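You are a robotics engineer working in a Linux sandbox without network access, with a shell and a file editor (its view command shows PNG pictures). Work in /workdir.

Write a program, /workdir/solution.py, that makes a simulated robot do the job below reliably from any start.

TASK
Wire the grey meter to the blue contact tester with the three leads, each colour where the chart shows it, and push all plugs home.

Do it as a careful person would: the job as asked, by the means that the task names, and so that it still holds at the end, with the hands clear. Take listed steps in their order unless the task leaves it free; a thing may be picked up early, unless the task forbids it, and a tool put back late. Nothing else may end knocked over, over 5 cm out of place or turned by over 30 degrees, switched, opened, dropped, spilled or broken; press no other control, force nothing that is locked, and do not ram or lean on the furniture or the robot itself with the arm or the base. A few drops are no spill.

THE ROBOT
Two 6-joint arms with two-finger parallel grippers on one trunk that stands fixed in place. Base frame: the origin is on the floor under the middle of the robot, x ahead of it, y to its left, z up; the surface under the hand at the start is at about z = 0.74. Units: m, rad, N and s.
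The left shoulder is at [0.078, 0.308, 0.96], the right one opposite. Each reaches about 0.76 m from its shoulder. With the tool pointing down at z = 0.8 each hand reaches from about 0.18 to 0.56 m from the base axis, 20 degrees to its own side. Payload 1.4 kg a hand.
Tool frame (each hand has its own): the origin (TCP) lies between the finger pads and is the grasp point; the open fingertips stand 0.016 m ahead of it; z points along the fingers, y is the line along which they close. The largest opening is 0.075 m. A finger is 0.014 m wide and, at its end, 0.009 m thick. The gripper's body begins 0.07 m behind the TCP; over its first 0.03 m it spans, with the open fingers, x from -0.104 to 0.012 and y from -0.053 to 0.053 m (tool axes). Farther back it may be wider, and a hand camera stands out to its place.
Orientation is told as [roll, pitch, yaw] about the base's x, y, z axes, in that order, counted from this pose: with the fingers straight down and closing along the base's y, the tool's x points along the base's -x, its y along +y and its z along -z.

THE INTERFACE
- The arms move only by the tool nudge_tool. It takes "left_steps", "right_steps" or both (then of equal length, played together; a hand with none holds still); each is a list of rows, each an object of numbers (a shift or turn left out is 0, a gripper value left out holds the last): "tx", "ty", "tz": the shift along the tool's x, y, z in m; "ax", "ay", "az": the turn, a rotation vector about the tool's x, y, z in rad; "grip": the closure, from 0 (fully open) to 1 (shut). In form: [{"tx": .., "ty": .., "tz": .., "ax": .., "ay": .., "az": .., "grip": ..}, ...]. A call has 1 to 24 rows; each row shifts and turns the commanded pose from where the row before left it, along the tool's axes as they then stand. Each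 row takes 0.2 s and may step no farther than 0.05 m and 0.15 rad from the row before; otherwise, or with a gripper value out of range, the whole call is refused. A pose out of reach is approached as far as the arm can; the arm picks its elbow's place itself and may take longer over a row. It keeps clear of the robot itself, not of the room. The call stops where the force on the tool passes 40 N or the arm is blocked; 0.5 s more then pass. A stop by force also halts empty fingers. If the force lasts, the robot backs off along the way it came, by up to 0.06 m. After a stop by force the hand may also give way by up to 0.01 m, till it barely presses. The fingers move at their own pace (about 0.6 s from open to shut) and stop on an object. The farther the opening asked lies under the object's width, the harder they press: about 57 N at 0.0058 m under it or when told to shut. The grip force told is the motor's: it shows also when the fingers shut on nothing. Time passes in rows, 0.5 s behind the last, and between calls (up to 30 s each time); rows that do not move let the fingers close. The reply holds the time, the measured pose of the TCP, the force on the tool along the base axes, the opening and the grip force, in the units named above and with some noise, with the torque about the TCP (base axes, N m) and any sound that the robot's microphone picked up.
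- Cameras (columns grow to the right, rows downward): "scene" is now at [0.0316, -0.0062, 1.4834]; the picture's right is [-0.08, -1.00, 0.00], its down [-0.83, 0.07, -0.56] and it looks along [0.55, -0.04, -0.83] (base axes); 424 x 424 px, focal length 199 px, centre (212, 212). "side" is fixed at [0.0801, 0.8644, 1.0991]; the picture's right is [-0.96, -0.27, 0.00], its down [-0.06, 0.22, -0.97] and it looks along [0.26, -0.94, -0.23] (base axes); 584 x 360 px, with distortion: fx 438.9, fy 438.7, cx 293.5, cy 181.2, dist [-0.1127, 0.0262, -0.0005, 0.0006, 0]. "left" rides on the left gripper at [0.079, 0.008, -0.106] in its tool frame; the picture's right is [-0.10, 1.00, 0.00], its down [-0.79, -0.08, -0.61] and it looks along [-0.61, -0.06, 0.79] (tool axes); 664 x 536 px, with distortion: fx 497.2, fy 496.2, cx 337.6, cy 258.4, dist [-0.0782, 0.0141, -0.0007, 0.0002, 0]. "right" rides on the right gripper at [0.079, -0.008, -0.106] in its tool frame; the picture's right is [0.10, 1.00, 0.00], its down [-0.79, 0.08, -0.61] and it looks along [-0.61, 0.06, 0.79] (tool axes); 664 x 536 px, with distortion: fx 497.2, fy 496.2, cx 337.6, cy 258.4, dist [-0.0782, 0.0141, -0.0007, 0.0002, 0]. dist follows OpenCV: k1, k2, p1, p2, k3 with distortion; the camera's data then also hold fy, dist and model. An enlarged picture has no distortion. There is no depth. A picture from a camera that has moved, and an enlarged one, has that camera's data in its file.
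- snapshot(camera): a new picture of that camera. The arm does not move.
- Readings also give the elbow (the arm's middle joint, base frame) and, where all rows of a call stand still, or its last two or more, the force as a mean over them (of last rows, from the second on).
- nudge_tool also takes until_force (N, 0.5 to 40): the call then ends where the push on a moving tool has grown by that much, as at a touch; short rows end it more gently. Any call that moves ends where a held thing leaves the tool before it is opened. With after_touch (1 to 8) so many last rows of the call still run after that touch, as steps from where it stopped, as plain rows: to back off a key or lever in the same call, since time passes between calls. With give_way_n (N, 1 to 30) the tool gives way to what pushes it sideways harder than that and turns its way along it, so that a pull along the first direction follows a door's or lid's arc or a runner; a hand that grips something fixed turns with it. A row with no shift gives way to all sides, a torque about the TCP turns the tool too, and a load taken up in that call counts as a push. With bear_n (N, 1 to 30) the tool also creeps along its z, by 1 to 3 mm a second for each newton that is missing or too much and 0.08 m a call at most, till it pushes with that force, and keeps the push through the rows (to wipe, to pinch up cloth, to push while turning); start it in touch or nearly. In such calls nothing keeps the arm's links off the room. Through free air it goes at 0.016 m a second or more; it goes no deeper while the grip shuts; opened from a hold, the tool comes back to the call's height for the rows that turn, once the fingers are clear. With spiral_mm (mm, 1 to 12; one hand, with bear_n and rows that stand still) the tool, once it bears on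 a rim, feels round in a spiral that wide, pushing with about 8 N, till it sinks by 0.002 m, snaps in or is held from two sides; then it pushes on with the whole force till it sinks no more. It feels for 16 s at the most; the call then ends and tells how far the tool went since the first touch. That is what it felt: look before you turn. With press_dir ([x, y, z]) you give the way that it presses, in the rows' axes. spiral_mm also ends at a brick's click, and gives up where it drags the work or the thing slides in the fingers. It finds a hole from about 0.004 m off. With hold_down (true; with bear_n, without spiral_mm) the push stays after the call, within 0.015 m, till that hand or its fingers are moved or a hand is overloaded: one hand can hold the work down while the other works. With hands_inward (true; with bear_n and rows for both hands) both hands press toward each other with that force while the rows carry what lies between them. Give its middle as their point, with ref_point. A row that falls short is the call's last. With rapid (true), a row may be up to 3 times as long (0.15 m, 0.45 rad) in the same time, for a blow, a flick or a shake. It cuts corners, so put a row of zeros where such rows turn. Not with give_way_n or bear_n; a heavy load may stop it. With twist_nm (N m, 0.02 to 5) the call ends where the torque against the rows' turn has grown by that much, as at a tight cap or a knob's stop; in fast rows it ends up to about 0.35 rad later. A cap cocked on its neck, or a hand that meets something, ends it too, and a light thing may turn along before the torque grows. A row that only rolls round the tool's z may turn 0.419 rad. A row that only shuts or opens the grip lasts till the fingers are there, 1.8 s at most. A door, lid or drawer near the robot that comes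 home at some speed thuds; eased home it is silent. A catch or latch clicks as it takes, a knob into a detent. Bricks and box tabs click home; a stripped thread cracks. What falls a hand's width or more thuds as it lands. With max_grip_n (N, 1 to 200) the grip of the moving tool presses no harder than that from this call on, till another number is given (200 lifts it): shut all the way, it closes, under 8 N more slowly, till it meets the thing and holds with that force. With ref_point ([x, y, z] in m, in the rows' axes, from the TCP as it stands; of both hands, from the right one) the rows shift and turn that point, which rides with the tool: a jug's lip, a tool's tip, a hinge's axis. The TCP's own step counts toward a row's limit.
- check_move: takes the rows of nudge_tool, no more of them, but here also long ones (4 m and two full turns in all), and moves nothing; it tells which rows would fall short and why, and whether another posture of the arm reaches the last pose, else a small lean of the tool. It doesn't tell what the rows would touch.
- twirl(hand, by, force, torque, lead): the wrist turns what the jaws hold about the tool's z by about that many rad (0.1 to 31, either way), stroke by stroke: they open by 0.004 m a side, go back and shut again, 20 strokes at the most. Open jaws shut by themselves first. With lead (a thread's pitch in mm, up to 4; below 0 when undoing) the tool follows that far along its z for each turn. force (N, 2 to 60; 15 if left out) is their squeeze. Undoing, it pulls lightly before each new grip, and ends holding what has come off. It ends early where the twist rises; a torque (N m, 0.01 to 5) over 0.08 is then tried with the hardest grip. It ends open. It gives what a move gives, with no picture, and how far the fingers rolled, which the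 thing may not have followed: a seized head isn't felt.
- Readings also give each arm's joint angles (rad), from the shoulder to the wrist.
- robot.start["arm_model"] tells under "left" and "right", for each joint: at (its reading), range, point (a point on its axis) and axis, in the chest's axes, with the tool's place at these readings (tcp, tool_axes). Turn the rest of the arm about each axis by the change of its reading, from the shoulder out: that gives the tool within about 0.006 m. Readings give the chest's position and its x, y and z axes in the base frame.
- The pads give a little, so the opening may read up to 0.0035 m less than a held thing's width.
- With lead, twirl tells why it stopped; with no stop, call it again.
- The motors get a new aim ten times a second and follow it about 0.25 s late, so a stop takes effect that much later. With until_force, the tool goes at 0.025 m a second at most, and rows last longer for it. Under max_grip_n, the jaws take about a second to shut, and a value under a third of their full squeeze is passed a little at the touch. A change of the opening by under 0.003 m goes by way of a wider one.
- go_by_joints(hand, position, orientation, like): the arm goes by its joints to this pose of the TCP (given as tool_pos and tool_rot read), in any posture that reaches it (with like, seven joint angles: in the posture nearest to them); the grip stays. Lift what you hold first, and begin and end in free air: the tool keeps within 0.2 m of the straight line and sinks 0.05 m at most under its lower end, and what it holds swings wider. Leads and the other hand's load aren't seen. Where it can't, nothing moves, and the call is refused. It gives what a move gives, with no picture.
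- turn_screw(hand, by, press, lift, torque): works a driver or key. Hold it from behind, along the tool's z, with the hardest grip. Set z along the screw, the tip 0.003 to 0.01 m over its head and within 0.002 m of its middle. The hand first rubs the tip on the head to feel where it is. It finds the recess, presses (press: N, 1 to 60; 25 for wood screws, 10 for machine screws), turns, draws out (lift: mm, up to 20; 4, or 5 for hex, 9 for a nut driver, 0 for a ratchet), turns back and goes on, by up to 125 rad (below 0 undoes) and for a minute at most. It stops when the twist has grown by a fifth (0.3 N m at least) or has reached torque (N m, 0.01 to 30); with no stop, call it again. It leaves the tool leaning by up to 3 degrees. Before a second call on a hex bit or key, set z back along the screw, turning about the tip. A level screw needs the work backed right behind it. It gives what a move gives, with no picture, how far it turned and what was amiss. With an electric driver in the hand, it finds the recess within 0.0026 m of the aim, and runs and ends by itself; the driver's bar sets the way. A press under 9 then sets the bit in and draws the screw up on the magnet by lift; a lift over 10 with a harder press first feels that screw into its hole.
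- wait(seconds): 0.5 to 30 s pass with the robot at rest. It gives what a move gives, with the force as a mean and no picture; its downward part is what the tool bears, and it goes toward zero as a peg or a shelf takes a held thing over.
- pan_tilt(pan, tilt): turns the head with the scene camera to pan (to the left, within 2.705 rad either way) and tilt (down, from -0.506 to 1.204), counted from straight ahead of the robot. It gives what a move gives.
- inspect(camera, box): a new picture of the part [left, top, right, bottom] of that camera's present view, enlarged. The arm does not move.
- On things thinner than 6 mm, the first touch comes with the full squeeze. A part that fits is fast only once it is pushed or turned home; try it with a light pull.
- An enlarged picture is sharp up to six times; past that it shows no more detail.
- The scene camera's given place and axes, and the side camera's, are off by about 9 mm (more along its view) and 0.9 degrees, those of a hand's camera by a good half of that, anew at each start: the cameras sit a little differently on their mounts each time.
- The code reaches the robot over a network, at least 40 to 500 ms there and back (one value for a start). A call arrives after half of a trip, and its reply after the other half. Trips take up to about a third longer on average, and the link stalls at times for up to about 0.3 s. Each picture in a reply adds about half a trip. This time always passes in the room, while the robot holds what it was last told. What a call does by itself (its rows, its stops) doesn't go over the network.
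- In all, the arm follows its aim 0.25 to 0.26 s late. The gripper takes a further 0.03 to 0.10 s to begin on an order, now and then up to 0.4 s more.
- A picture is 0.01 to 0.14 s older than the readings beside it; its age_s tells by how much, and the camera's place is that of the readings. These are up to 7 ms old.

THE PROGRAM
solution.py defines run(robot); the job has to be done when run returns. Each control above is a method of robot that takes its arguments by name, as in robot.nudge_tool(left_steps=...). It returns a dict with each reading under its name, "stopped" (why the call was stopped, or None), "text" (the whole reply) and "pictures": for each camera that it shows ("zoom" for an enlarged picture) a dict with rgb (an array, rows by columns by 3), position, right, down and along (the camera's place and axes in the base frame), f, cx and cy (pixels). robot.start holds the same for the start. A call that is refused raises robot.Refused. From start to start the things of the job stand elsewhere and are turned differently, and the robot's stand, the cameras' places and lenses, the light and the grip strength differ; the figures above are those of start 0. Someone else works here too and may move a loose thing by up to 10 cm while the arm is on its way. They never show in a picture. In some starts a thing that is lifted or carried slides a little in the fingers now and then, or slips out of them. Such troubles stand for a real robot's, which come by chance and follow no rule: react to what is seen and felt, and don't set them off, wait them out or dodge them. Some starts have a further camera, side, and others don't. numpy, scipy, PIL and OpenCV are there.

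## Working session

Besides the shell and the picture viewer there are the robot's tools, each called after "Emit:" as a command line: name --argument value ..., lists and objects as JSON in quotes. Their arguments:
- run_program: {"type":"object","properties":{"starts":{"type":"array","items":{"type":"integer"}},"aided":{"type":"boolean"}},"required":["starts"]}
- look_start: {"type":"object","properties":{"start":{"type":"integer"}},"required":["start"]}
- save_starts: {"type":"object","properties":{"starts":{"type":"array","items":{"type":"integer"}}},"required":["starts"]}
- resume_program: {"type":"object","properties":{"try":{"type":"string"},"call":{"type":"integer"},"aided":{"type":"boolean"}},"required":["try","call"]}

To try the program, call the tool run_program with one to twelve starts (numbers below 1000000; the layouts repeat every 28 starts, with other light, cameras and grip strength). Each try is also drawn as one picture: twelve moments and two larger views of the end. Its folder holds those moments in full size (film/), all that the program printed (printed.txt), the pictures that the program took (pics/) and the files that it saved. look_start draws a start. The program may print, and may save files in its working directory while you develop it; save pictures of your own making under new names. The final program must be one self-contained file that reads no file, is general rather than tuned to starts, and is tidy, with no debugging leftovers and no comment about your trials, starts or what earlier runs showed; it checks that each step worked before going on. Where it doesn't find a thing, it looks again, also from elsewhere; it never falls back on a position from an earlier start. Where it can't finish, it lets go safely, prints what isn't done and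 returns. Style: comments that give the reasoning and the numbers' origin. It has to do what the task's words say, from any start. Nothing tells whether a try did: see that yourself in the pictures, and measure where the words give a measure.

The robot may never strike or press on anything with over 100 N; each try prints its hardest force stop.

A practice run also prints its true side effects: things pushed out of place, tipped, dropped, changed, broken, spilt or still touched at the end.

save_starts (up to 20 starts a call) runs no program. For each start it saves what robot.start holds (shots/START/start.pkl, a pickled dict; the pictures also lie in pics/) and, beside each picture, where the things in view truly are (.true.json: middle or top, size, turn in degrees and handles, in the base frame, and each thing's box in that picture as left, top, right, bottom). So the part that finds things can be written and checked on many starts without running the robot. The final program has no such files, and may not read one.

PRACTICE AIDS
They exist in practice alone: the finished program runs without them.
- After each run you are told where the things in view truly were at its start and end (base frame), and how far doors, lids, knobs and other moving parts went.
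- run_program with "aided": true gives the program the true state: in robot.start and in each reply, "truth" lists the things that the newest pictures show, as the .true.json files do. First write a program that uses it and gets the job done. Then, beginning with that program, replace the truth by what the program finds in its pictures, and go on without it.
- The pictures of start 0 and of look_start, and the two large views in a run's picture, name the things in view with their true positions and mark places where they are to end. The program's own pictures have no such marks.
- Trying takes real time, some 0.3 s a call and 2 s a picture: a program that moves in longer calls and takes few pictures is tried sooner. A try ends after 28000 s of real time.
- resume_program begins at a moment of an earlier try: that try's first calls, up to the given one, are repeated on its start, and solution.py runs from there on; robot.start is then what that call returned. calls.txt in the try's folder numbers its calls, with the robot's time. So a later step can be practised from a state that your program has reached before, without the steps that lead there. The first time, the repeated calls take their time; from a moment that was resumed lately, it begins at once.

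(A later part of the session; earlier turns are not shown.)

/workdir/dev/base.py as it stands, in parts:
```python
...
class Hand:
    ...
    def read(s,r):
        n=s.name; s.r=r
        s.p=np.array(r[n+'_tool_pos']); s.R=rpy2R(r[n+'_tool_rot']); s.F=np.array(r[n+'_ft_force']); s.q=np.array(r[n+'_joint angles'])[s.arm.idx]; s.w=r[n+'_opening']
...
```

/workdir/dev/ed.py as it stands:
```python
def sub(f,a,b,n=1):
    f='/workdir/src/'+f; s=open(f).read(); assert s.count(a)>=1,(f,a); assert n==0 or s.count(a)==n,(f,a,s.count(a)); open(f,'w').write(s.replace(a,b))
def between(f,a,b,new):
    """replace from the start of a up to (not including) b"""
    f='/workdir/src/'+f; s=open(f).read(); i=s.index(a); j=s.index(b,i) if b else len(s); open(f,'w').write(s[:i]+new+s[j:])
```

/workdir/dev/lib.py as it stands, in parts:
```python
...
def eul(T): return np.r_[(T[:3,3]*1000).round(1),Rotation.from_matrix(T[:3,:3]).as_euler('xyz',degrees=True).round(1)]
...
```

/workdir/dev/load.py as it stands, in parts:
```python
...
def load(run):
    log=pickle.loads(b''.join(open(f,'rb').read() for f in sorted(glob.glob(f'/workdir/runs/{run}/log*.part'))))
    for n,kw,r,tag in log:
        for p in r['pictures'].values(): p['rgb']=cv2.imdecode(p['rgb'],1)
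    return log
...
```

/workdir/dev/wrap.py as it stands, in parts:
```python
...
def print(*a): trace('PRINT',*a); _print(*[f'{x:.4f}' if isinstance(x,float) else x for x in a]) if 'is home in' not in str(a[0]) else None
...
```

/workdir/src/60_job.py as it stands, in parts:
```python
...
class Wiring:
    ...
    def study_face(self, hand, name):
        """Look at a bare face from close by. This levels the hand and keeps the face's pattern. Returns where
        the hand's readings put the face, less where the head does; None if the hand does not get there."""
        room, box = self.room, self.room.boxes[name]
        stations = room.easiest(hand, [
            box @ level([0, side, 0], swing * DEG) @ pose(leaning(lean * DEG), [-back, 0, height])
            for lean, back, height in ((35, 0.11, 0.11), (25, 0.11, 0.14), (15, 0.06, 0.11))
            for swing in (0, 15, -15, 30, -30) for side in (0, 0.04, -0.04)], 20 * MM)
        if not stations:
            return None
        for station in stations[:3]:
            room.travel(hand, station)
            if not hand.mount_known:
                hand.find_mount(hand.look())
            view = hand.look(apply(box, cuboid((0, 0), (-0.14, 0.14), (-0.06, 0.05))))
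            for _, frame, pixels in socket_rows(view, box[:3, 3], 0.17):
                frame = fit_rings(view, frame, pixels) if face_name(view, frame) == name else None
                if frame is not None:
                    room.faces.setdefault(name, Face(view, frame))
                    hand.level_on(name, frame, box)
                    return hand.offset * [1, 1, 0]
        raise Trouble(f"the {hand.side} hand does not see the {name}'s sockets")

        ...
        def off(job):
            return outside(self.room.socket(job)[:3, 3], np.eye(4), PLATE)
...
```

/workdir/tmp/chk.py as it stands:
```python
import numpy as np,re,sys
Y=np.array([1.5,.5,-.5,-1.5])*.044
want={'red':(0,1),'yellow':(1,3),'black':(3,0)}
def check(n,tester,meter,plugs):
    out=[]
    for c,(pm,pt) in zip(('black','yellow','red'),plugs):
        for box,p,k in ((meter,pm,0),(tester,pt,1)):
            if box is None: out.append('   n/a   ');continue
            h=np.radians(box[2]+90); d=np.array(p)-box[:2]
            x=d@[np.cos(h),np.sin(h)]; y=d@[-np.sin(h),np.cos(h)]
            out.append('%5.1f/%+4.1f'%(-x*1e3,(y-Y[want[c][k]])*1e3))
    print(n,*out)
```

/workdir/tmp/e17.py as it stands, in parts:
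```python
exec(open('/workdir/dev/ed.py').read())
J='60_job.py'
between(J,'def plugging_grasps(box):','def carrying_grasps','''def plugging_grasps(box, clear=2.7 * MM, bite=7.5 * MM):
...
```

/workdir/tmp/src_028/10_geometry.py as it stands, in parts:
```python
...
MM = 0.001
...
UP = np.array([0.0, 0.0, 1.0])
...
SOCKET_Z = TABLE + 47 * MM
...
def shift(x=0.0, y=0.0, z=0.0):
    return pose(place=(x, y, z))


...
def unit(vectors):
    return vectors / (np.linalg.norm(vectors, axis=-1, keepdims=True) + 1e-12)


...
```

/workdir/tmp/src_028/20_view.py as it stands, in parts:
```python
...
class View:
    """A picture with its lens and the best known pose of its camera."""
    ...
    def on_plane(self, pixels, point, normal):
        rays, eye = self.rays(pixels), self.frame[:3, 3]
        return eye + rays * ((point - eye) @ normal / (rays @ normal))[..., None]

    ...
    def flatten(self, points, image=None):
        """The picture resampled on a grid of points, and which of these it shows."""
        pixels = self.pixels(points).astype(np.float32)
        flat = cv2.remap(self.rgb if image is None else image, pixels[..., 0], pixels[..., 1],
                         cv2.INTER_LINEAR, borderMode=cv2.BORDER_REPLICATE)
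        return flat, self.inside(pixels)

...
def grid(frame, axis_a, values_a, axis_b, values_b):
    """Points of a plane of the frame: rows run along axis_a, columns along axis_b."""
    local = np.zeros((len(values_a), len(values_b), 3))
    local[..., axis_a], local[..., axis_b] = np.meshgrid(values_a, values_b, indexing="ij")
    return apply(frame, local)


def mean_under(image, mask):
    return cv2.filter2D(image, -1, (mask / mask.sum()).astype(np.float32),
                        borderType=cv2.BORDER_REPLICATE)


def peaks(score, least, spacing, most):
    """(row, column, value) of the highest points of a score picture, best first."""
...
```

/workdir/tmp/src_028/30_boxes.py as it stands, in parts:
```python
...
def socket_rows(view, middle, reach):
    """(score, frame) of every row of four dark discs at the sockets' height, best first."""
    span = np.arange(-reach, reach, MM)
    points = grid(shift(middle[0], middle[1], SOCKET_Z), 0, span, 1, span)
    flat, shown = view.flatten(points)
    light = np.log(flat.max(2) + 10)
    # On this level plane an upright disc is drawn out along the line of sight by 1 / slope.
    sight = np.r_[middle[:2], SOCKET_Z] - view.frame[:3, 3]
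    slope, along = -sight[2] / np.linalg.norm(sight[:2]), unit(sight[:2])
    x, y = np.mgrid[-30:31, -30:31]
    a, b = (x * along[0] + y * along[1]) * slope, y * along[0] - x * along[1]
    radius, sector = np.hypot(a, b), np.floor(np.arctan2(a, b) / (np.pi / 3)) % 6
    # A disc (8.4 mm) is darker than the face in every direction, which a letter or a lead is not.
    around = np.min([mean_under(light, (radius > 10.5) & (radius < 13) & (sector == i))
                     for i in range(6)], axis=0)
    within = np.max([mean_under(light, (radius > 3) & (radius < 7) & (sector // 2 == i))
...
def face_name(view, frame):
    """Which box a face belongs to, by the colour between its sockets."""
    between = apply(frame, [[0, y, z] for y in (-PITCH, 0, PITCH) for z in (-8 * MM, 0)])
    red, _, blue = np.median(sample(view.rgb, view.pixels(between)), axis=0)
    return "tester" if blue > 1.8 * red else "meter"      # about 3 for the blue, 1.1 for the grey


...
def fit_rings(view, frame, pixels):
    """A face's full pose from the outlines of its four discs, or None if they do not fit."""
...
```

```bash
cd /workdir && cat > tmp/r1007.py <<'E'
exec(open('/workdir/dev/lib.py').read())
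from PIL import Image
def pic(run,name):
    d=json.load(open(f'/workdir/runs/{run}/pics/{name}.json')); d['rgb']=np.array(Image.open(f'/workdir/runs/{run}/pics/{name}.png').convert('RGB')); return d
run='029_start1007'
import inspect
src=open('/workdir/src/30_boxes.py').read()
for i in ['017','019','021','032','064','080','082','084']:
    v=View(pic(run,i+'_zoom'))
    middle=np.array([0.497,0.069,SOCKET_Z]);reach=0.17
    span = np.arange(-reach, reach, MM)
    points = grid(shift(middle[0], middle[1], SOCKET_Z), 0, span, 1, span)
    flat, shown = v.flatten(points)
    light = np.log(flat.max(2) + 10)
    sight = np.r_[middle[:2], SOCKET_Z] - v.frame[:3, 3]
    slope, along = -sight[2] / np.linalg.norm(sight[:2]), unit(sight[:2])
    x, y = np.mgrid[-30:31, -30:31]
    a, b = (x * along[0] + y * along[1]) * slope, y * along[0] - x * along[1]
    radius, sector = np.hypot(a, b), np.floor(np.arctan2(a, b) / (np.pi / 3)) % 6
    around = np.min([mean_under(light, (radius > 10.5) & (radius < 13) & (sector == i)) for i in range(6)], axis=0)
    within = np.max([mean_under(light, (radius > 3) & (radius < 7) & (sector // 2 == i)) for i in range(3)], axis=0)
    found = peaks((around - within) * shown, 0.2, 15, 40)
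    print(i,[(np.round(points[r,c][:2]*1e3).astype(int).tolist(),round(s,2)) for r,c,s in found[:6]])
    rows=socket_rows(v,middle,reach)
    for s,f,px in rows:
        g=fit_rings(v,f,px); print('   row',round(s,2),eul(f),face_name(v,f),None if g is None else eul(g))
E
python tmp/r1007.py
```

```text
017 [([544, 127], 0.65), ([551, 77], 0.58), ([588, 124], 0.38), ([595, 92], 0.37), ([559, 22], 0.34), ([586, 143], 0.33)]
019 [([553, 124], 0.68), ([560, 72], 0.41), ([580, -46], 0.36), ([657, 149], 0.35), ([600, 113], 0.33), ([607, 79], 0.32)]
021 [([541, 80], 0.79), ([534, 129], 0.66), ([550, 28], 0.53), ([576, 133], 0.36), ([580, 103], 0.32), ([592, 33], 0.28)]
   row 0.25 [546.8  52.8 787.    0.    0.   10.2] meter [504.9  53.5 809.8  -3.6  -5.6   3.2]
032 [([544, 129], 0.64), ([553, 78], 0.52), ([592, 126], 0.4), ([560, 23], 0.35), ([598, 93], 0.34), ([560, -27], 0.3)]
064 [([548, 128], 0.63), ([555, 75], 0.52), ([595, 125], 0.41), ([602, 92], 0.32), ([562, 23], 0.3), ([563, -28], 0.3)]
080 [([538, 129], 0.66), ([547, 78], 0.64), ([554, 25], 0.49), ([581, 126], 0.4), ([587, 95], 0.36), ([580, 141], 0.28)]
082 [([547, 125], 0.72), ([555, 73], 0.45), ([561, 18], 0.44), ([593, 115], 0.37), ([573, -41], 0.37), ([560, -32], 0.32)]
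084 [([539, 80], 0.85), ([532, 129], 0.66), ([546, 29], 0.64), ([571, 134], 0.33), ([576, 105], 0.32), ([587, 36], 0.3)]
```

```bash
cd /workdir && python - <<'E'
exec(open('/workdir/dev/ed.py').read())
sub('30_boxes.py','''    """(score, frame) of every row of four dark discs at the sockets' height, best first."""
    span = np.arange(-reach, reach, MM)
    points = grid(shift(middle[0], middle[1], SOCKET_Z), 0, span, 1, span)''','''    """(score, frame, pixels) of every row of four dark discs round this point and at its height, best first."""
    span = np.arange(-reach, reach, MM)
    points = grid(shift(*middle), 0, span, 1, span)''')
sub('30_boxes.py','sight = np.r_[middle[:2], SOCKET_Z] - view.frame[:3, 3]','sight = middle - view.frame[:3, 3]')
E
cat > tmp/r1007b.py <<'E'
exec(open('/workdir/dev/lib.py').read())
from PIL import Image
import os
def pic(run,name):
    d=json.load(open(f'/workdir/runs/{run}/pics/{name}.json')); d['rgb']=np.array(Image.open(f'/workdir/runs/{run}/pics/{name}.png').convert('RGB')); return d
def test(run,i,middle):
    v=View(pic(run,i)); out=[];G=None
    for up in (-36,-18,0,18,36):
        ok=None
        for s,f,px in socket_rows(v,middle+up*MM*UP,0.17):
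            g=fit_rings(v,f,px)
            if g is not None: ok=s; G=g; break
        out.append('  -  ' if ok is None else '%.2f '%ok)
    print(run,i,*out,None if G is None else eul(G))
for i in ['017','019','021','032','034','036','047','049','051','064','066','068','080','082','084']:
    test('029_start1007',i+'_zoom',np.array([0.497,0.069,SOCKET_Z]))
# the first hand zoom of every other run
for run in sorted(os.listdir('runs')):
    if not run.startswith(('029','028')): continue
    n=0
    for f in sorted(os.listdir(f'runs/{run}/pics')):
        if f.endswith('zoom.json'):
            d=json.load(open(f'runs/{run}/pics/{f}'))
            if d['position'][2]<1.2:
                v=View(pic(run,f[:-5])); m=v.on_plane(v.size/2.,UP*SOCKET_Z,UP)
                test(run,f[:-5],m); n+=1
                if n==2: break
E
time python tmp/r1007b.py
```

```text
029_start1007 017_zoom   -     -     -   0.40  0.76  [508.   56.  812.2  -3.   -5.7   3. ]
029_start1007 019_zoom   -     -     -   0.38  0.75  [510.6  59.4 814.7  -2.6  -5.7   3. ]
029_start1007 021_zoom   -     -   0.25  0.57  0.84  [504.9  53.5 809.8  -3.6  -5.6   3.2]
029_start1007 032_zoom   -     -     -   0.45  0.82  [508.2  56.9 812.5  -3.1  -5.8   3.2]
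029_start1007 034_zoom   -     -     -   0.41  0.76  [510.8  58.9 814.2  -2.6  -5.8   3. ]
029_start1007 036_zoom   -     -     -   0.58  0.88  [505.4  53.9 810.5  -3.6  -5.6   3.3]
029_start1007 047_zoom   -     -     -   0.41  0.82  [508.5  56.3 811.5  -3.1  -5.6   3.2]
029_start1007 049_zoom   -     -     -   0.44  0.71  [510.3  57.5 813.6  -2.5  -5.8   2.8]
029_start1007 051_zoom   -     -     -   0.61  0.86  [504.7  53.2 809.6  -3.6  -5.4   3.2]
029_start1007 064_zoom   -     -     -   0.43  0.85  [508.1  56.6 813.3  -3.1  -5.6   3.1]
029_start1007 066_zoom   -     -     -   0.38  0.68  [510.5  58.8 815.2  -2.6  -5.8   3. ]
029_start1007 068_zoom   -     -     -   0.56  0.89  [505.   54.2 811.1  -3.7  -5.5   3.2]
029_start1007 080_zoom   -     -     -   0.39  0.84  [508.2  56.5 810.9  -3.   -5.7   3.2]
029_start1007 082_zoom   -     -     -   0.45  0.70  [510.8  58.5 813.   -2.6  -5.6   3.1]
029_start1007 084_zoom   -     -     -   0.70  0.86  [504.9  53.4 808.9  -3.6  -5.8   3.2]
028_start197 016_zoom   -   0.77  0.81  0.21    -   [ 525.5 -341.8  792.1    0.1   -0.9  -43.3]
028_start197 022_zoom   -   0.59  0.47    -     -   [ 367.  -504.4  791.9   -0.8   -1.3  -52. ]
028_start204 014_zoom   -   0.59  0.68  0.24    -   [388.6 404.8 796.1  -3.6  -0.8  53.8]
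028_start204 020_zoom   -   0.29    -     -     -   [546.1 240.  796.7  -4.3  -1.   43.3]
028_start207 017_zoom   -   0.77  0.62  0.31    -   [525.4  64.4 789.6   0.7   0.9   4.9]
028_start207 021_zoom 0.50  0.54  0.39  0.24    -   [ 510.7 -168.3  775.5   -0.     2.3    1.8]
028_start209 016_zoom 0.71  0.72    -     -     -   [479.7  70.5 784.3  -1.8   2.2   6.8]
028_start209 020_zoom   -   0.63  0.49  0.29    -   [ 492.2 -175.8  788.1   -1.6    0.4    6.4]
028_start212 013_zoom 0.63  0.84    -     -     -   [ 493.  -306.2  783.5    3.1    0.   -40.3]
028_start212 018_zoom 0.48  0.59  0.42  0.30    -   [ 357.6 -482.1  786.5    2.3   -1.2  -47.3]
028_start213 016_zoom   -   0.79  0.36    -     -   [502.2  34.  789.2   2.4   0.1   1.9]
028_start213 021_zoom   -   0.49  0.43  0.24    -   [ 482.7 -202.8  789.2    1.1   -1.7   -5.6]
028_start214 016_zoom   -   0.46  0.78  0.51    -   [ 492.9 -102.9  799.3   -2.    -2.1   -2.5]
028_start214 020_zoom 0.51    -     -     -     -   [ 482.8 -312.2  778.9   -0.1    2.4    6.6]
028_start217 016_zoom   -   0.59  0.67  0.22    -   [467.4  82.3 800.3   0.4  -2.4   5.5]
028_start217 020_zoom   -   0.47    -     -     -   [ 461.5 -151.1  790.7    1.9   -0.4   -3.3]
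028_start218 016_zoom   -     -   0.42  0.36    -   [469.6   1.6 809.5  -0.7  -5.3   4.5]
028_start218 021_zoom 0.51  0.66  0.48  0.28    -   [ 489.  -207.4  785.1    0.3   -1.3   -9.9]
028_start219 016_zoom 0.57  0.64    -     -     -   [547.4  68.7 787.    2.9   0.3  -1.5]
028_start219 020_zoom 0.61  0.46    -     -     -   [ 500.  -158.2  774.5   -2.2    2.8    1.5]
028_start220 014_zoom 0.38  0.73  0.67  0.21    -   [ 486.4 -316.7  787.3    0.5    0.8  -38.6]
028_start220 020_zoom   -   0.62  0.48  0.32    -   [ 348.3 -488.6  789.5    0.5   -0.5  -45.6]
028_start328 013_zoom   -   0.65  0.73  0.20    -   [ 520.3 -349.3  797.5   -2.2   -2.1  -35.1]
028_start328 017_zoom   -   0.38  0.49    -     -   [ 322.6 -485.7  800.    -3.3   -3.1  -47.7]
029_start1000 014_zoom   -   0.62  0.55    -     -   [ 517.5 -336.2  798.5   -1.8   -2.2  -34.6]
029_start1000 020_zoom   -     -     -     -     -   None
029_start1001 016_zoom   -   0.58  0.74  0.29    -   [464.8  80.  800.    0.3  -2.3   6. ]
029_start1001 020_zoom   -   0.49  0.51  0.33    -   [ 475.1 -147.8  791.4    2.3   -0.8   -3.4]
029_start1002 017_zoom   -     -   0.68  0.31    -   [472.2   0.9 806.3  -1.1  -4.6   5.1]
029_start1002 021_zoom 0.33  0.44  0.37  0.21    -   [ 484.3 -198.4  787.3    0.2   -1.    -8.8]
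029_start1003 018_zoom 0.83  0.87  0.28    -     -   [563.6  73.2 779.1   2.1   0.5  -0.6]
029_start1003 023_zoom 0.52  0.46  0.29    -     -   [ 507.3 -166.2  774.7   -2.9    2.     0.6]
029_start1004 014_zoom 0.72  0.94  0.39    -     -   [ 482.6 -315.9  778.1   -0.4    1.   -38.2]
029_start1004 019_zoom 0.55  0.62  0.44  0.26    -   [ 345.5 -487.2  780.6   -0.3   -0.1  -44.8]
029_start1005 016_zoom   -     -   0.64    -     -   [529.1  53.7 804.6   2.3  -1.8  -5.8]
029_start1005 021_zoom 0.64  0.50    -     -     -   [ 534.1 -166.4  774.6    0.3    2.4   -2.2]
029_start1006 016_zoom   -   0.52  0.44    -     -   [529.   75.8 793.7  -1.7  -0.8  -1.3]
029_start1006 020_zoom   -   0.42  0.51  0.35    -   [ 533.5 -141.8  797.     1.6   -3.1    2.5]
029_start1007 017_zoom   -     -   0.24  0.47    -   [508.   56.  812.2  -3.   -5.7   3. ]
029_start1007 019_zoom   -     -     -   0.38  0.31  [510.6  59.4 814.7  -2.6  -5.7   3. ]
029_start1008 016_zoom   -   0.51  0.84  0.41    -   [498.9  13.3 800.3  -2.4  -2.2   3.5]
029_start1008 021_zoom   -   0.33  0.48  0.30    -   [ 493.4 -175.1  788.7    2.7   -1.4   -5. ]
029_start1009 014_zoom   -   0.63  0.55    -     -   [ 522.6 -342.2  797.4    0.4   -1.4  -43.3]
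029_start1009 019_zoom   -   0.54  0.53    -     -   [ 363.3 -505.3  797.8   -0.3   -1.8  -52.1]
029_start1010 016_zoom 0.76  0.91  0.42    -     -   [524.6  86.  782.    0.2   0.2   2.7]
029_start1010 021_zoom   -   0.52  0.41    -     -   [ 538.7 -144.1  788.7    3.    -0.9   -9.4]
029_start1011 016_zoom 0.78  0.78  0.23    -     -   [492.1  19.5 775.2  -1.    0.7  21.2]
029_start1011 020_zoom 0.60  0.73  0.49  0.30    -   [ 479.8 -199.7  778.3    0.5    0.1  -13. ]/workdir/src/20_view.py:71: RuntimeWarning: invalid value encountered in divide
  return cv2.filter2D(image, -1, (mask / mask.sum()).astype(np.float32),

real	1m27.343s
user	1m22.656s
sys	0m2.964s
```

```bash
cd /workdir && python - <<'E'
exec(open('/workdir/dev/ed.py').read())
sub('60_job.py','''            for _, frame, pixels in socket_rows(view, box[:3, 3], 0.17):
''','''            # Readings that are not yet corrected may put the sockets 30 mm too high or too low. The discs are
            # found on a level up to 20 mm off.
            rows = (socket_rows(view, box[:3, 3] + up * MM * UP, 0.17) for up in (0, 20, -20, 40, -40))
            for _, frame, pixels in itertools.chain.from_iterable(rows):
''')
E
./final.sh; diff tmp/solution_029.py solution.py; cp solution.py tmp/solution_030.py; md5sum solution.py; grep -n "boxes_in(" solution.py
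```

```text
229c229
<     """(score, frame) of every row of four dark discs at the sockets' height, best first."""
---
>     """(score, frame, pixels) of every row of four dark discs round this point and at its height, best first."""
231c231
<     points = grid(shift(middle[0], middle[1], SOCKET_Z), 0, span, 1, span)
---
>     points = grid(shift(*middle), 0, span, 1, span)
235c235
<     sight = np.r_[middle[:2], SOCKET_Z] - view.frame[:3, 3]
---
>     sight = middle - view.frame[:3, 3]
1475c1475,1478
<             for _, frame, pixels in socket_rows(view, box[:3, 3], 0.17):
---
>             # Readings that are not yet corrected may put the sockets 30 mm too high or too low. The discs are
>             # found on a level up to 20 mm off.
>             rows = (socket_rows(view, box[:3, 3] + up * MM * UP, 0.17) for up in (0, 20, -20, 40, -40))
>             for _, frame, pixels in itertools.chain.from_iterable(rows):
b8c62b02616745fe12e30d7168c2b9df  solution.py
776:def boxes_in(view, near):
1442:        room.boxes = boxes_in(view, near)
```

Emit:
run_program --starts '[1007,1012,1013,1014,1015,1016,1017,1018,1019,1020,1021,1022]'

```text
start 1007: the program ran to its end; ended at 687 s after 403 calls; force stops 0; side effects: none; picture: runs/030_start1007/film.png
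truly, at the start (base frame, m): black test lead middle [0.263, 0.071, 0.742]; black plug middle [0.272, 0.285, 0.747], turned -74.0 degrees; black plug middle [0.396, -0.105, 0.747], turned -75.0 degrees; yellow test lead middle [0.275, -0.048, 0.743]; yellow plug middle [0.363, 0.217, 0.747], turned -82.0 degrees; yellow plug middle [0.391, -0.282, 0.747], turned -83.0 degrees; red test lead middle [0.436, -0.086, 0.742]; red plug middle [0.502, 0.218, 0.747], turned -84.0 degrees; blue contact tester middle [0.551, -0.152, 0.789], turned -88.0 degrees; grey meter middle [0.562, 0.069, 0.798], turned -90.0 degrees
truly, at the end (base frame, m): black test lead middle [0.355, 0.011, 0.769]; black plug middle [0.483, 0.002, 0.787], turned -90.0 degrees; black plug middle [0.469, -0.089, 0.787], turned -87.0 degrees; yellow test lead middle [0.32, -0.062, 0.758]; yellow plug middle [0.483, 0.09, 0.787], turned -90.0 degrees; yellow plug middle [0.474, -0.221, 0.787], turned -87.0 degrees; red test lead middle [0.394, -0.058, 0.758]; red plug middle [0.483, 0.134, 0.787], turned -90.0 degrees; red plug middle [0.47, -0.133, 0.787], turned -88.0 degrees
The black plug is home in the tester's socket 1.
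The yellow plug is home in the tester's socket 4.
The yellow plug is home in the meter's socket 2.
The red plug is home in the meter's socket 1.
The black plug is home in the meter's socket 4.
The red plug is home in the tester's socket 2.

start 1012: the program ran to its end; ended at 709 s after 397 calls; force stops 0; side effects: none; picture: runs/030_start1012/film.png
truly, at the start (base frame, m): black test lead middle [0.36, -0.126, 0.743]; black plug middle [0.444, 0.074, 0.747], turned -94.0 degrees; black plug middle [0.415, -0.335, 0.747], turned -93.0 degrees; yellow test lead middle [0.347, -0.018, 0.743]; yellow plug middle [0.49, 0.212, 0.747], turned -97.0 degrees; yellow plug middle [0.4, -0.28, 0.747], turned -98.0 degrees; red test lead middle [0.352, -0.184, 0.743]; red plug middle [0.47, 0.121, 0.747], turned -79.0 degrees; red plug middle [0.498, -0.466, 0.747], turned -87.0 degrees; blue contact tester middle [0.6, -0.255, 0.789], turned -90.0 degrees
truly, at the end (base frame, m): black test lead middle [0.406, -0.094, 0.765]; black plug middle [0.52, -0.092, 0.787], turned -91.0 degrees; black plug middle [0.521, -0.189, 0.787], turned -90.0 degrees; yellow test lead middle [0.4, -0.104, 0.759]; yellow plug middle [0.52, -0.004, 0.787], turned -91.0 degrees; yellow plug middle [0.521, -0.321, 0.787], turned -90.0 degrees; red test lead middle [0.367, -0.155, 0.754]; red plug middle [0.52, 0.04, 0.787], turned -90.0 degrees; red plug middle [0.52, -0.233, 0.787], turned -89.0 degrees
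The yellow plug is home in the tester's socket 4.
The black plug is home in the tester's socket 1.
Trying again: the meter's face is not in sight.
The black plug is home in the meter's socket 4.
The red plug is home in the meter's socket 1.
The red plug is home in the tester's socket 2.
The yellow plug is home in the meter's socket 2.

start 1013: the program ran to its end; ended at 702 s after 374 calls; force stops 0; side effects: none; picture: runs/030_start1013/film.png
truly, at the start (base frame, m): black test lead middle [0.393, -0.039, 0.743]; black plug middle [0.48, 0.159, 0.747], turned -94.0 degrees; black plug middle [0.451, -0.249, 0.747], turned -98.0 degrees; yellow test lead middle [0.373, 0.067, 0.743]; yellow plug middle [0.533, 0.289, 0.747], turned -101.0 degrees; yellow plug middle [0.42, -0.191, 0.747], turned -98.0 degrees; red test lead middle [0.404, -0.103, 0.744]; red plug middle [0.491, 0.201, 0.747], turned -83.0 degrees; red plug middle [0.579, -0.382, 0.747], turned -84.0 degrees; blue contact tester middle [0.589, -0.16, 0.789], turned -105.0 degrees
truly, at the end (base frame, m): black test lead middle [0.408, -0.037, 0.766]; black plug middle [0.541, 0.015, 0.787], turned -88.0 degrees; black plug middle [0.529, -0.076, 0.787], turned -105.0 degrees; yellow test lead middle [0.372, 0.007, 0.757]; yellow plug middle [0.537, 0.103, 0.787], turned -88.0 degrees; yellow plug middle [0.495, -0.204, 0.787], turned -105.0 degrees; red test lead middle [0.389, -0.038, 0.758]; red plug middle [0.536, 0.147, 0.787], turned -88.0 degrees; red plug middle [0.518, -0.119, 0.787], turned -105.0 degrees
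The yellow plug is home in the tester's socket 4.
The black plug is home in the meter's socket 4.
The black plug is home in the tester's socket 1.
The red plug is home in the meter's socket 1.
The yellow plug is home in the meter's socket 2.
The red plug is home in the tester's socket 2.

start 1014: the program ran to its end; ended at 688 s after 377 calls; force stops 0; side effects: none; picture: runs/030_start1014/film.png
truly, at the start (base frame, m): black test lead middle [0.381, -0.034, 0.743]; black plug middle [0.452, 0.172, 0.747], turned -89.0 degrees; black plug middle [0.459, -0.238, 0.747], turned -89.0 degrees; yellow test lead middle [0.303, -0.054, 0.742]; yellow plug middle [0.384, 0.205, 0.747], turned -85.0 degrees; yellow plug middle [0.429, -0.293, 0.747], turned -85.0 degrees; red test lead middle [0.499, -0.053, 0.742]; red plug middle [0.567, 0.267, 0.747], turned -88.0 degrees; blue contact tester middle [0.588, -0.171, 0.789], turned -102.0 degrees
truly, at the end (base frame, m): black test lead middle [0.386, -0.015, 0.761]; black plug middle [0.521, 0.009, 0.787], turned -91.0 degrees; black plug middle [0.524, -0.091, 0.787], turned -101.0 degrees; yellow test lead middle [0.349, -0.034, 0.755]; yellow plug middle [0.52, 0.097, 0.787], turned -90.0 degrees; yellow plug middle [0.497, -0.22, 0.787], turned -102.0 degrees; red test lead middle [0.452, -0.007, 0.758]; red plug middle [0.52, 0.141, 0.787], turned -90.0 degrees; red plug middle [0.515, -0.134, 0.787], turned -101.0 degrees
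The black plug is home in the tester's socket 1.
Trying again: the meter's face is not in sight.
The black plug is home in the meter's socket 4.
The yellow plug is home in the tester's socket 4.
The yellow plug is home in the meter's socket 2.
The red plug is home in the tester's socket 2.
The red plug is home in the meter's socket 1.

start 1015: the program ran to its end; ended at 577 s after 368 calls; force stops 0; side effects: none; picture: runs/030_start1015/film.png
truly, at the start (base frame, m): black test lead middle [0.313, -0.098, 0.743]; black plug middle [0.396, 0.101, 0.747], turned -94.0 degrees; black plug middle [0.383, -0.308, 0.747], turned -95.0 degrees; yellow test lead middle [0.287, -0.114, 0.742]; yellow plug middle [0.356, 0.149, 0.747], turned -82.0 degrees; yellow plug middle [0.426, -0.345, 0.747], turned -84.0 degrees; red test lead middle [0.428, -0.075, 0.742]; red plug middle [0.516, 0.211, 0.747], turned -88.0 degrees; red plug middle [0.536, -0.379, 0.747], turned -88.0 degrees; blue contact tester middle [0.536, -0.206, 0.789], turned -85.0 degrees; grey meter middle [0.543, 0.028, 0.798], turned -87.0 degrees
truly, at the end (base frame, m): black test lead middle [0.322, -0.112, 0.762]; black plug middle [0.467, -0.042, 0.787], turned -87.0 degrees; black plug middle [0.451, -0.148, 0.787], turned -84.0 degrees; yellow test lead middle [0.315, -0.119, 0.753]; yellow plug middle [0.463, 0.046, 0.787], turned -87.0 degrees; yellow plug middle [0.463, -0.279, 0.787], turned -85.0 degrees; red test lead middle [0.385, -0.085, 0.762]; red plug middle [0.46, 0.09, 0.787], turned -88.0 degrees
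The black plug is home in the meter's socket 4.
The black plug is home in the tester's socket 1.
The yellow plug is home in the tester's socket 4.
The yellow plug is home in the meter's socket 2.
The red plug is home in the tester's socket 2.
The red plug is home in the meter's socket 1.

start 1016: the program ran to its end; ended at 977 s after 614 calls; force stops 0; side effects: none; picture: runs/030_start1016/film.png
truly, at the start (base frame, m): black test lead middle [0.461, 0.191, 0.745]; black plug middle [0.326, 0.369, 0.747], turned -31.0 degrees; black plug middle [0.679, 0.16, 0.747], turned -31.0 degrees; yellow test lead middle [0.438, 0.178, 0.742]; yellow plug middle [0.301, 0.411, 0.747], turned -37.0 degrees; yellow plug middle [0.699, 0.109, 0.747], turned -37.0 degrees; red test lead middle [0.317, 0.234, 0.743]; red plug middle [0.21, 0.538, 0.747], turned -47.0 degrees; red plug middle [0.615, 0.109, 0.747], turned -46.0 degrees; grey meter middle [0.426, 0.465, 0.798], turned -37.0 degrees; blue contact tester middle [0.594, 0.298, 0.789], turned -47.0 degrees
truly, at the end (base frame, m): black test lead middle [0.371, 0.219, 0.764]; black plug middle [0.431, 0.362, 0.787], turned -37.0 degrees; yellow test lead middle [0.387, 0.184, 0.755]; yellow plug middle [0.361, 0.415, 0.787], turned -37.0 degrees; yellow plug middle [0.581, 0.196, 0.787], turned -47.0 degrees; red test lead middle [0.298, 0.21, 0.748]; red plug middle [0.325, 0.44, 0.786], turned -35.0 degrees; red plug middle [0.521, 0.261, 0.787], turned -47.0 degrees
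The black plug is home in the meter's socket 4.
The yellow plug is home in the meter's socket 2.
The red plug is home in the tester's socket 2.
The black plug is home in the tester's socket 1.
Trying again: the fingers have no room at the yellow plug.
The yellow plug is home in the tester's socket 4.
The red plug is home in the meter's socket 1.

start 1017: the program ran to its end; ended at 657 s after 330 calls; force stops 0; side effects: none; picture: runs/030_start1017/film.png
truly, at the start (base frame, m): black test lead middle [0.359, -0.195, 0.743]; black plug middle [0.4, 0.017, 0.747], turned -77.0 degrees; black plug middle [0.494, -0.382, 0.747], turned -77.0 degrees; yellow test lead middle [0.267, -0.014, 0.743]; yellow plug middle [0.363, 0.251, 0.747], turned -80.0 degrees; yellow plug middle [0.39, -0.234, 0.747], turned -76.0 degrees; red test lead middle [0.3, -0.102, 0.742]; red plug middle [0.46, 0.173, 0.747], turned -96.0 degrees; red plug middle [0.394, -0.413, 0.747], turned -103.0 degrees; blue contact tester middle [0.547, -0.215, 0.789], turned -99.0 degrees; grey meter middle [0.527, 0.019, 0.798], turned -87.0 degrees
truly, at the end (base frame, m): black test lead middle [0.35, -0.147, 0.76]; black plug middle [0.45, -0.051, 0.787], turned -88.0 degrees; black plug middle [0.479, -0.138, 0.787], turned -98.0 degrees; yellow test lead middle [0.296, -0.086, 0.755]; yellow plug middle [0.446, 0.037, 0.787], turned -88.0 degrees; yellow plug middle [0.459, -0.268, 0.787], turned -99.0 degrees; red test lead middle [0.292, -0.095, 0.755]; red plug middle [0.444, 0.081, 0.787], turned -88.0 degrees; red plug middle [0.472, -0.181, 0.787], turned -98.0 degrees
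The black plug is home in the meter's socket 4.
The yellow plug is home in the tester's socket 4.
The red plug is home in the meter's socket 1.
The black plug is home in the tester's socket 1.
The red plug is home in the tester's socket 2.
The yellow plug is home in the meter's socket 2.

start 1018: the program ran to its end; ended at 729 s after 429 calls; force stops 0; side effects: none; picture: runs/030_start1018/film.png
truly, at the start (base frame, m): black test lead middle [0.349, -0.114, 0.743]; black plug middle [0.454, 0.077, 0.747], turned -99.0 degrees; black plug middle [0.391, -0.328, 0.747], turned -99.0 degrees; yellow test lead middle [0.478, -0.124, 0.742]; yellow plug middle [0.592, 0.121, 0.747], turned -93.0 degrees; yellow plug middle [0.57, -0.379, 0.747], turned -93.0 degrees; red test lead middle [0.291, -0.082, 0.742]; red plug middle [0.418, 0.215, 0.747], turned -89.0 degrees; red plug middle [0.426, -0.375, 0.747], turned -89.0 degrees; blue contact tester middle [0.587, -0.252, 0.789], turned -91.0 degrees
truly, at the end (base frame, m): black test lead middle [0.371, -0.113, 0.764]; black plug middle [0.505, -0.101, 0.787], turned -90.0 degrees; black plug middle [0.509, -0.184, 0.787], turned -91.0 degrees; yellow test lead middle [0.412, -0.124, 0.758]; yellow plug middle [0.504, -0.013, 0.787], turned -90.0 degrees; yellow plug middle [0.506, -0.316, 0.787], turned -91.0 degrees; red test lead middle [0.304, -0.074, 0.745]; red plug middle [0.503, 0.031, 0.787], turned -90.0 degrees; red plug middle [0.509, -0.228, 0.787], turned -91.0 degrees
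The yellow plug is home in the tester's socket 4.
The black plug is home in the tester's socket 1.
The black plug is home in the meter's socket 4.
The red plug is home in the tester's socket 2.
The yellow plug is home in the meter's socket 2.
The red plug is home in the meter's socket 1.

start 1019: the program ran to its end; ended at 585 s after 327 calls; force stops 0; side effects: none; picture: runs/030_start1019/film.png
truly, at the start (base frame, m): black test lead middle [0.377, -0.023, 0.743]; black plug middle [0.464, 0.177, 0.747], turned -94.0 degrees; black plug middle [0.438, -0.232, 0.747], turned -94.0 degrees; yellow test lead middle [0.311, -0.064, 0.744]; yellow plug middle [0.371, 0.192, 0.747], turned -79.0 degrees; yellow plug middle [0.459, -0.3, 0.747], turned -84.0 degrees; red test lead middle [0.319, -0.046, 0.742]; red plug middle [0.445, 0.253, 0.747], turned -89.0 degrees; red plug middle [0.459, -0.337, 0.747], turned -89.0 degrees; blue contact tester middle [0.582, -0.164, 0.789], turned -88.0 degrees; grey meter middle [0.603, 0.071, 0.798], turned -84.0 degrees
truly, at the end (base frame, m): black test lead middle [0.385, -0.017, 0.762]; black plug middle [0.531, -0.003, 0.787], turned -84.0 degrees; black plug middle [0.501, -0.101, 0.787], turned -88.0 degrees; yellow test lead middle [0.355, -0.064, 0.756]; yellow plug middle [0.521, 0.085, 0.787], turned -84.0 degrees; yellow plug middle [0.504, -0.233, 0.787], turned -88.0 degrees; red test lead middle [0.351, -0.033, 0.754]; red plug middle [0.517, 0.128, 0.787], turned -84.0 degrees; red plug middle [0.502, -0.145, 0.787], turned -88.0 degrees
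The black plug is home in the tester's socket 1.
The black plug is home in the meter's socket 4.
The yellow plug is home in the tester's socket 4.
The yellow plug is home in the meter's socket 2.
The red plug is home in the tester's socket 2.
The red plug is home in the meter's socket 1.

start 1020: the program ran to its end; ended at 586 s after 380 calls; force stops 0; side effects: none; picture: runs/030_start1020/film.png
truly, at the start (base frame, m): black test lead middle [0.327, -0.088, 0.744]; black plug middle [0.415, 0.114, 0.747], turned -92.0 degrees; black plug middle [0.389, -0.295, 0.747], turned -91.0 degrees; yellow test lead middle [0.323, -0.097, 0.743]; yellow plug middle [0.432, 0.152, 0.747], turned -90.0 degrees; yellow plug middle [0.429, -0.345, 0.747], turned -91.0 degrees; red test lead middle [0.351, -0.103, 0.743]; red plug middle [0.5, 0.184, 0.747], turned -91.0 degrees; red plug middle [0.465, -0.405, 0.747], turned -96.0 degrees; blue contact tester middle [0.597, -0.189, 0.789], turned -91.0 degrees; grey meter middle [0.593, 0.04, 0.798], turned -79.0 degrees
truly, at the end (base frame, m): black test lead middle [0.386, -0.108, 0.763]; black plug middle [0.527, -0.04, 0.787], turned -80.0 degrees; black plug middle [0.519, -0.121, 0.787], turned -91.0 degrees; yellow test lead middle [0.359, -0.103, 0.755]; yellow plug middle [0.511, 0.046, 0.787], turned -79.0 degrees; yellow plug middle [0.516, -0.253, 0.787], turned -91.0 degrees; red test lead middle [0.368, -0.079, 0.755]; red plug middle [0.503, 0.09, 0.787], turned -79.0 degrees; red plug middle [0.518, -0.165, 0.786], turned -91.0 degrees
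The black plug is home in the meter's socket 4.
The black plug is home in the tester's socket 1.
The yellow plug is home in the meter's socket 2.
The yellow plug is home in the tester's socket 4.
The red plug is home in the meter's socket 1.
The red plug is home in the tester's socket 2.

start 1021: the program ran to its end; ended at 726 s after 445 calls; force stops 0; side effects: none; picture: runs/030_start1021/film.png
truly, at the start (base frame, m): black test lead middle [0.293, -0.041, 0.745]; black plug middle [0.334, 0.165, 0.747], turned -86.0 degrees; black plug middle [0.379, -0.243, 0.747], turned -88.0 degrees; yellow test lead middle [0.306, 0.064, 0.743]; yellow plug middle [0.45, 0.293, 0.747], turned -100.0 degrees; yellow plug middle [0.365, -0.198, 0.747], turned -102.0 degrees; red test lead middle [0.346, -0.073, 0.746]; red plug middle [0.437, 0.234, 0.747], turned -79.0 degrees; red plug middle [0.55, -0.345, 0.747], turned -79.0 degrees; blue contact tester middle [0.551, -0.155, 0.789], turned -82.0 degrees; grey meter middle [0.557, 0.08, 0.798], turned -83.0 degrees
truly, at the end (base frame, m): black test lead middle [0.39, -0.1, 0.763]; black plug middle [0.487, 0.005, 0.787], turned -83.0 degrees; black plug middle [0.464, -0.1, 0.787], turned -82.0 degrees; yellow test lead middle [0.38, -0.117, 0.76]; yellow plug middle [0.476, 0.092, 0.787], turned -84.0 degrees; yellow plug middle [0.482, -0.231, 0.787], turned -82.0 degrees; red test lead middle [0.325, -0.127, 0.756]; red plug middle [0.47, 0.136, 0.787], turned -83.0 degrees; red plug middle [0.47, -0.144, 0.787], turned -83.0 degrees
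The yellow plug is home in the tester's socket 4.
The black plug is home in the meter's socket 4.
The red plug is home in the meter's socket 1.
The yellow plug is home in the meter's socket 2.
The black plug is home in the tester's socket 1.
The red plug is home in the tester's socket 2.

start 1022: the program ran to its end; ended at 546 s after 335 calls; force stops 0; side effects: none; picture: runs/030_start1022/film.png
truly, at the start (base frame, m): black test lead middle [0.335, -0.039, 0.743]; black plug middle [0.418, 0.162, 0.747], turned -93.0 degrees; black plug middle [0.399, -0.248, 0.747], turned -93.0 degrees; yellow test lead middle [0.362, 0.07, 0.742]; yellow plug middle [0.481, 0.313, 0.747], turned -93.0 degrees; yellow plug middle [0.449, -0.186, 0.747], turned -94.0 degrees; red test lead middle [0.319, -0.036, 0.743]; red plug middle [0.452, 0.254, 0.747], turned -92.0 degrees; red plug middle [0.446, -0.333, 0.747], turned -91.0 degrees; grey meter middle [0.573, 0.082, 0.798], turned -87.0 degrees; blue contact tester middle [0.595, -0.152, 0.789], turned -91.0 degrees
truly, at the end (base frame, m): black test lead middle [0.376, -0.072, 0.76]; black plug middle [0.498, 0.011, 0.787], turned -87.0 degrees; black plug middle [0.518, -0.085, 0.787], turned -91.0 degrees; yellow test lead middle [0.412, -0.009, 0.758]; yellow plug middle [0.492, 0.099, 0.787], turned -87.0 degrees; yellow plug middle [0.514, -0.216, 0.787], turned -92.0 degrees; red test lead middle [0.303, -0.022, 0.743]; red plug middle [0.49, 0.143, 0.787], turned -87.0 degrees; red plug middle [0.517, -0.129, 0.787], turned -91.0 degrees
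The yellow plug is home in the tester's socket 4.
The black plug is home in the meter's socket 4.
The black plug is home in the tester's socket 1.
The red plug is home in the meter's socket 1.
The red plug is home in the tester's socket 2.
The yellow plug is home in the meter's socket 2.
```

```bash
cd /workdir && cat > tmp/chk030.py <<'E'
exec(open('tmp/chk.py').read())
N=(np.nan,np.nan)
check(1007,(.551,-.152,-88),(.562,.069,-90),[((.483,.002),(.469,-.089)),((.483,.09),(.474,-.221)),((.483,.134),(.47,-.133))])
check(1012,(.6,-.255,-90),None,[((.52,-.092),(.521,-.189)),((.52,-.004),(.521,-.321)),((.52,.04),(.52,-.233))])
check(1013,(.589,-.16,-105),None,[((.541,.015),(.529,-.076)),((.537,.103),(.495,-.204)),((.536,.147),(.518,-.119))])
check(1014,(.588,-.171,-102),None,[((.521,.009),(.524,-.091)),((.52,.097),(.497,-.22)),((.52,.141),(.515,-.134))])
check(1015,(.536,-.206,-85),(.543,.028,-87),[((.467,-.042),(.451,-.148)),((.463,.046),(.463,-.279)),((.46,.09),N)])
check(1016,(.594,.298,-47),(.426,.465,-37),[((.431,.362),N),((.361,.415),(.581,.196)),((.325,.44),(.521,.261))])
check(1017,(.547,-.215,-99),(.527,.019,-87),[((.45,-.051),(.479,-.138)),((.446,.037),(.459,-.268)),((.444,.081),(.472,-.181))])
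check(1018,(.587,-.252,-91),None,[((.505,-.101),(.509,-.184)),((.504,-.013),(.506,-.316)),((.503,.031),(.509,-.228))])
check(1019,(.582,-.164,-88),(.603,.071,-84),[((.531,-.003),(.501,-.101)),((.521,.085),(.504,-.233)),((.517,.128),(.502,-.145))])
check(1020,(.597,-.189,-91),(.593,.04,-79),[((.527,-.04),(.519,-.121)),((.511,.046),(.516,-.253)),((.503,.09),(.518,-.165))])
check(1021,(.551,-.155,-82),(.557,.08,-83),[((.487,.005),(.464,-.1)),((.476,.092),(.482,-.231)),((.47,.136),(.47,-.144))])
check(1022,(.595,-.152,-91),(.573,.082,-87),[((.498,.011),(.518,-.085)),((.492,.099),(.514,-.216)),((.49,.143),(.517,-.129))])
E
python tmp/chk030.py
python - <<'E'
from PIL import Image
import os,json
ims=[]
for r in ('030_start1015','030_start1016'):
    fs=sorted((f for f in os.listdir(f'/workdir/runs/{r}/pics') if f.endswith('zoom.png')),key=lambda f:int(f.split('_')[0]))
    print(r,fs[-8:])
    for f in fs[-6:]: ims.append(Image.open(f'/workdir/runs/{r}/pics/{f}').convert('RGB').resize((424,424)))
W=Image.new('RGB',(424*4,424*3))
for k,im in enumerate(ims): W.paste(im,((k%4)*424,(k//4)*424))
W.save('/workdir/tmp/a.png')
E
```

```text
1007  79.0/-1.0  79.8/-0.2  79.0/-1.0  79.4/-0.3  79.0/-1.0  80.3/-0.2
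1012    n/a     79.0/+0.0    n/a     79.0/+0.0    n/a     80.0/-0.0
1013    n/a     79.7/-0.4    n/a     79.4/-0.8    n/a     79.2/-0.8
1014    n/a     79.2/-1.1    n/a     78.8/-0.8    n/a     79.1/-1.0
1015  79.6/+0.1  79.6/-0.8  78.9/+0.2  79.1/-0.4  79.6/+0.3   nan/+nan
1016  79.3/+0.0   nan/+nan  79.0/-0.2  79.1/+0.3  80.7/-0.4  78.6/+0.7
1017  80.6/+0.1  79.2/-0.6  79.9/+0.2  78.6/-0.1  79.6/+0.3  79.4/-0.2
1018    n/a     79.2/+0.6    n/a     79.9/+0.6    n/a     78.4/+0.6
1019  79.3/-0.1  78.8/-0.2  80.1/+0.5  80.4/-0.2  79.6/-0.3  79.3/-0.2
1020  80.1/+0.1  79.2/+0.6  79.3/-0.5  79.9/+0.6  78.8/+0.3  79.4/+0.6
1021  78.6/+0.1  78.5/+0.6  78.9/-0.2  78.9/+0.3  79.5/+0.2  78.7/+0.2
1022  78.6/-1.0  78.2/-0.4  80.0/-0.8  79.9/+0.6  79.7/-0.7  78.4/-0.4
030_start1015 ['370_zoom.png', '374_zoom.png', '403_zoom.png', '404_zoom.png', '405_zoom.png', '406_zoom.png', '407_zoom.png', '408_zoom.png']
030_start1016 ['612_zoom.png', '614_zoom.png', '625_zoom.png', '628_zoom.png', '633_zoom.png', '660_zoom.png', '661_zoom.png', '662_zoom.png']
```

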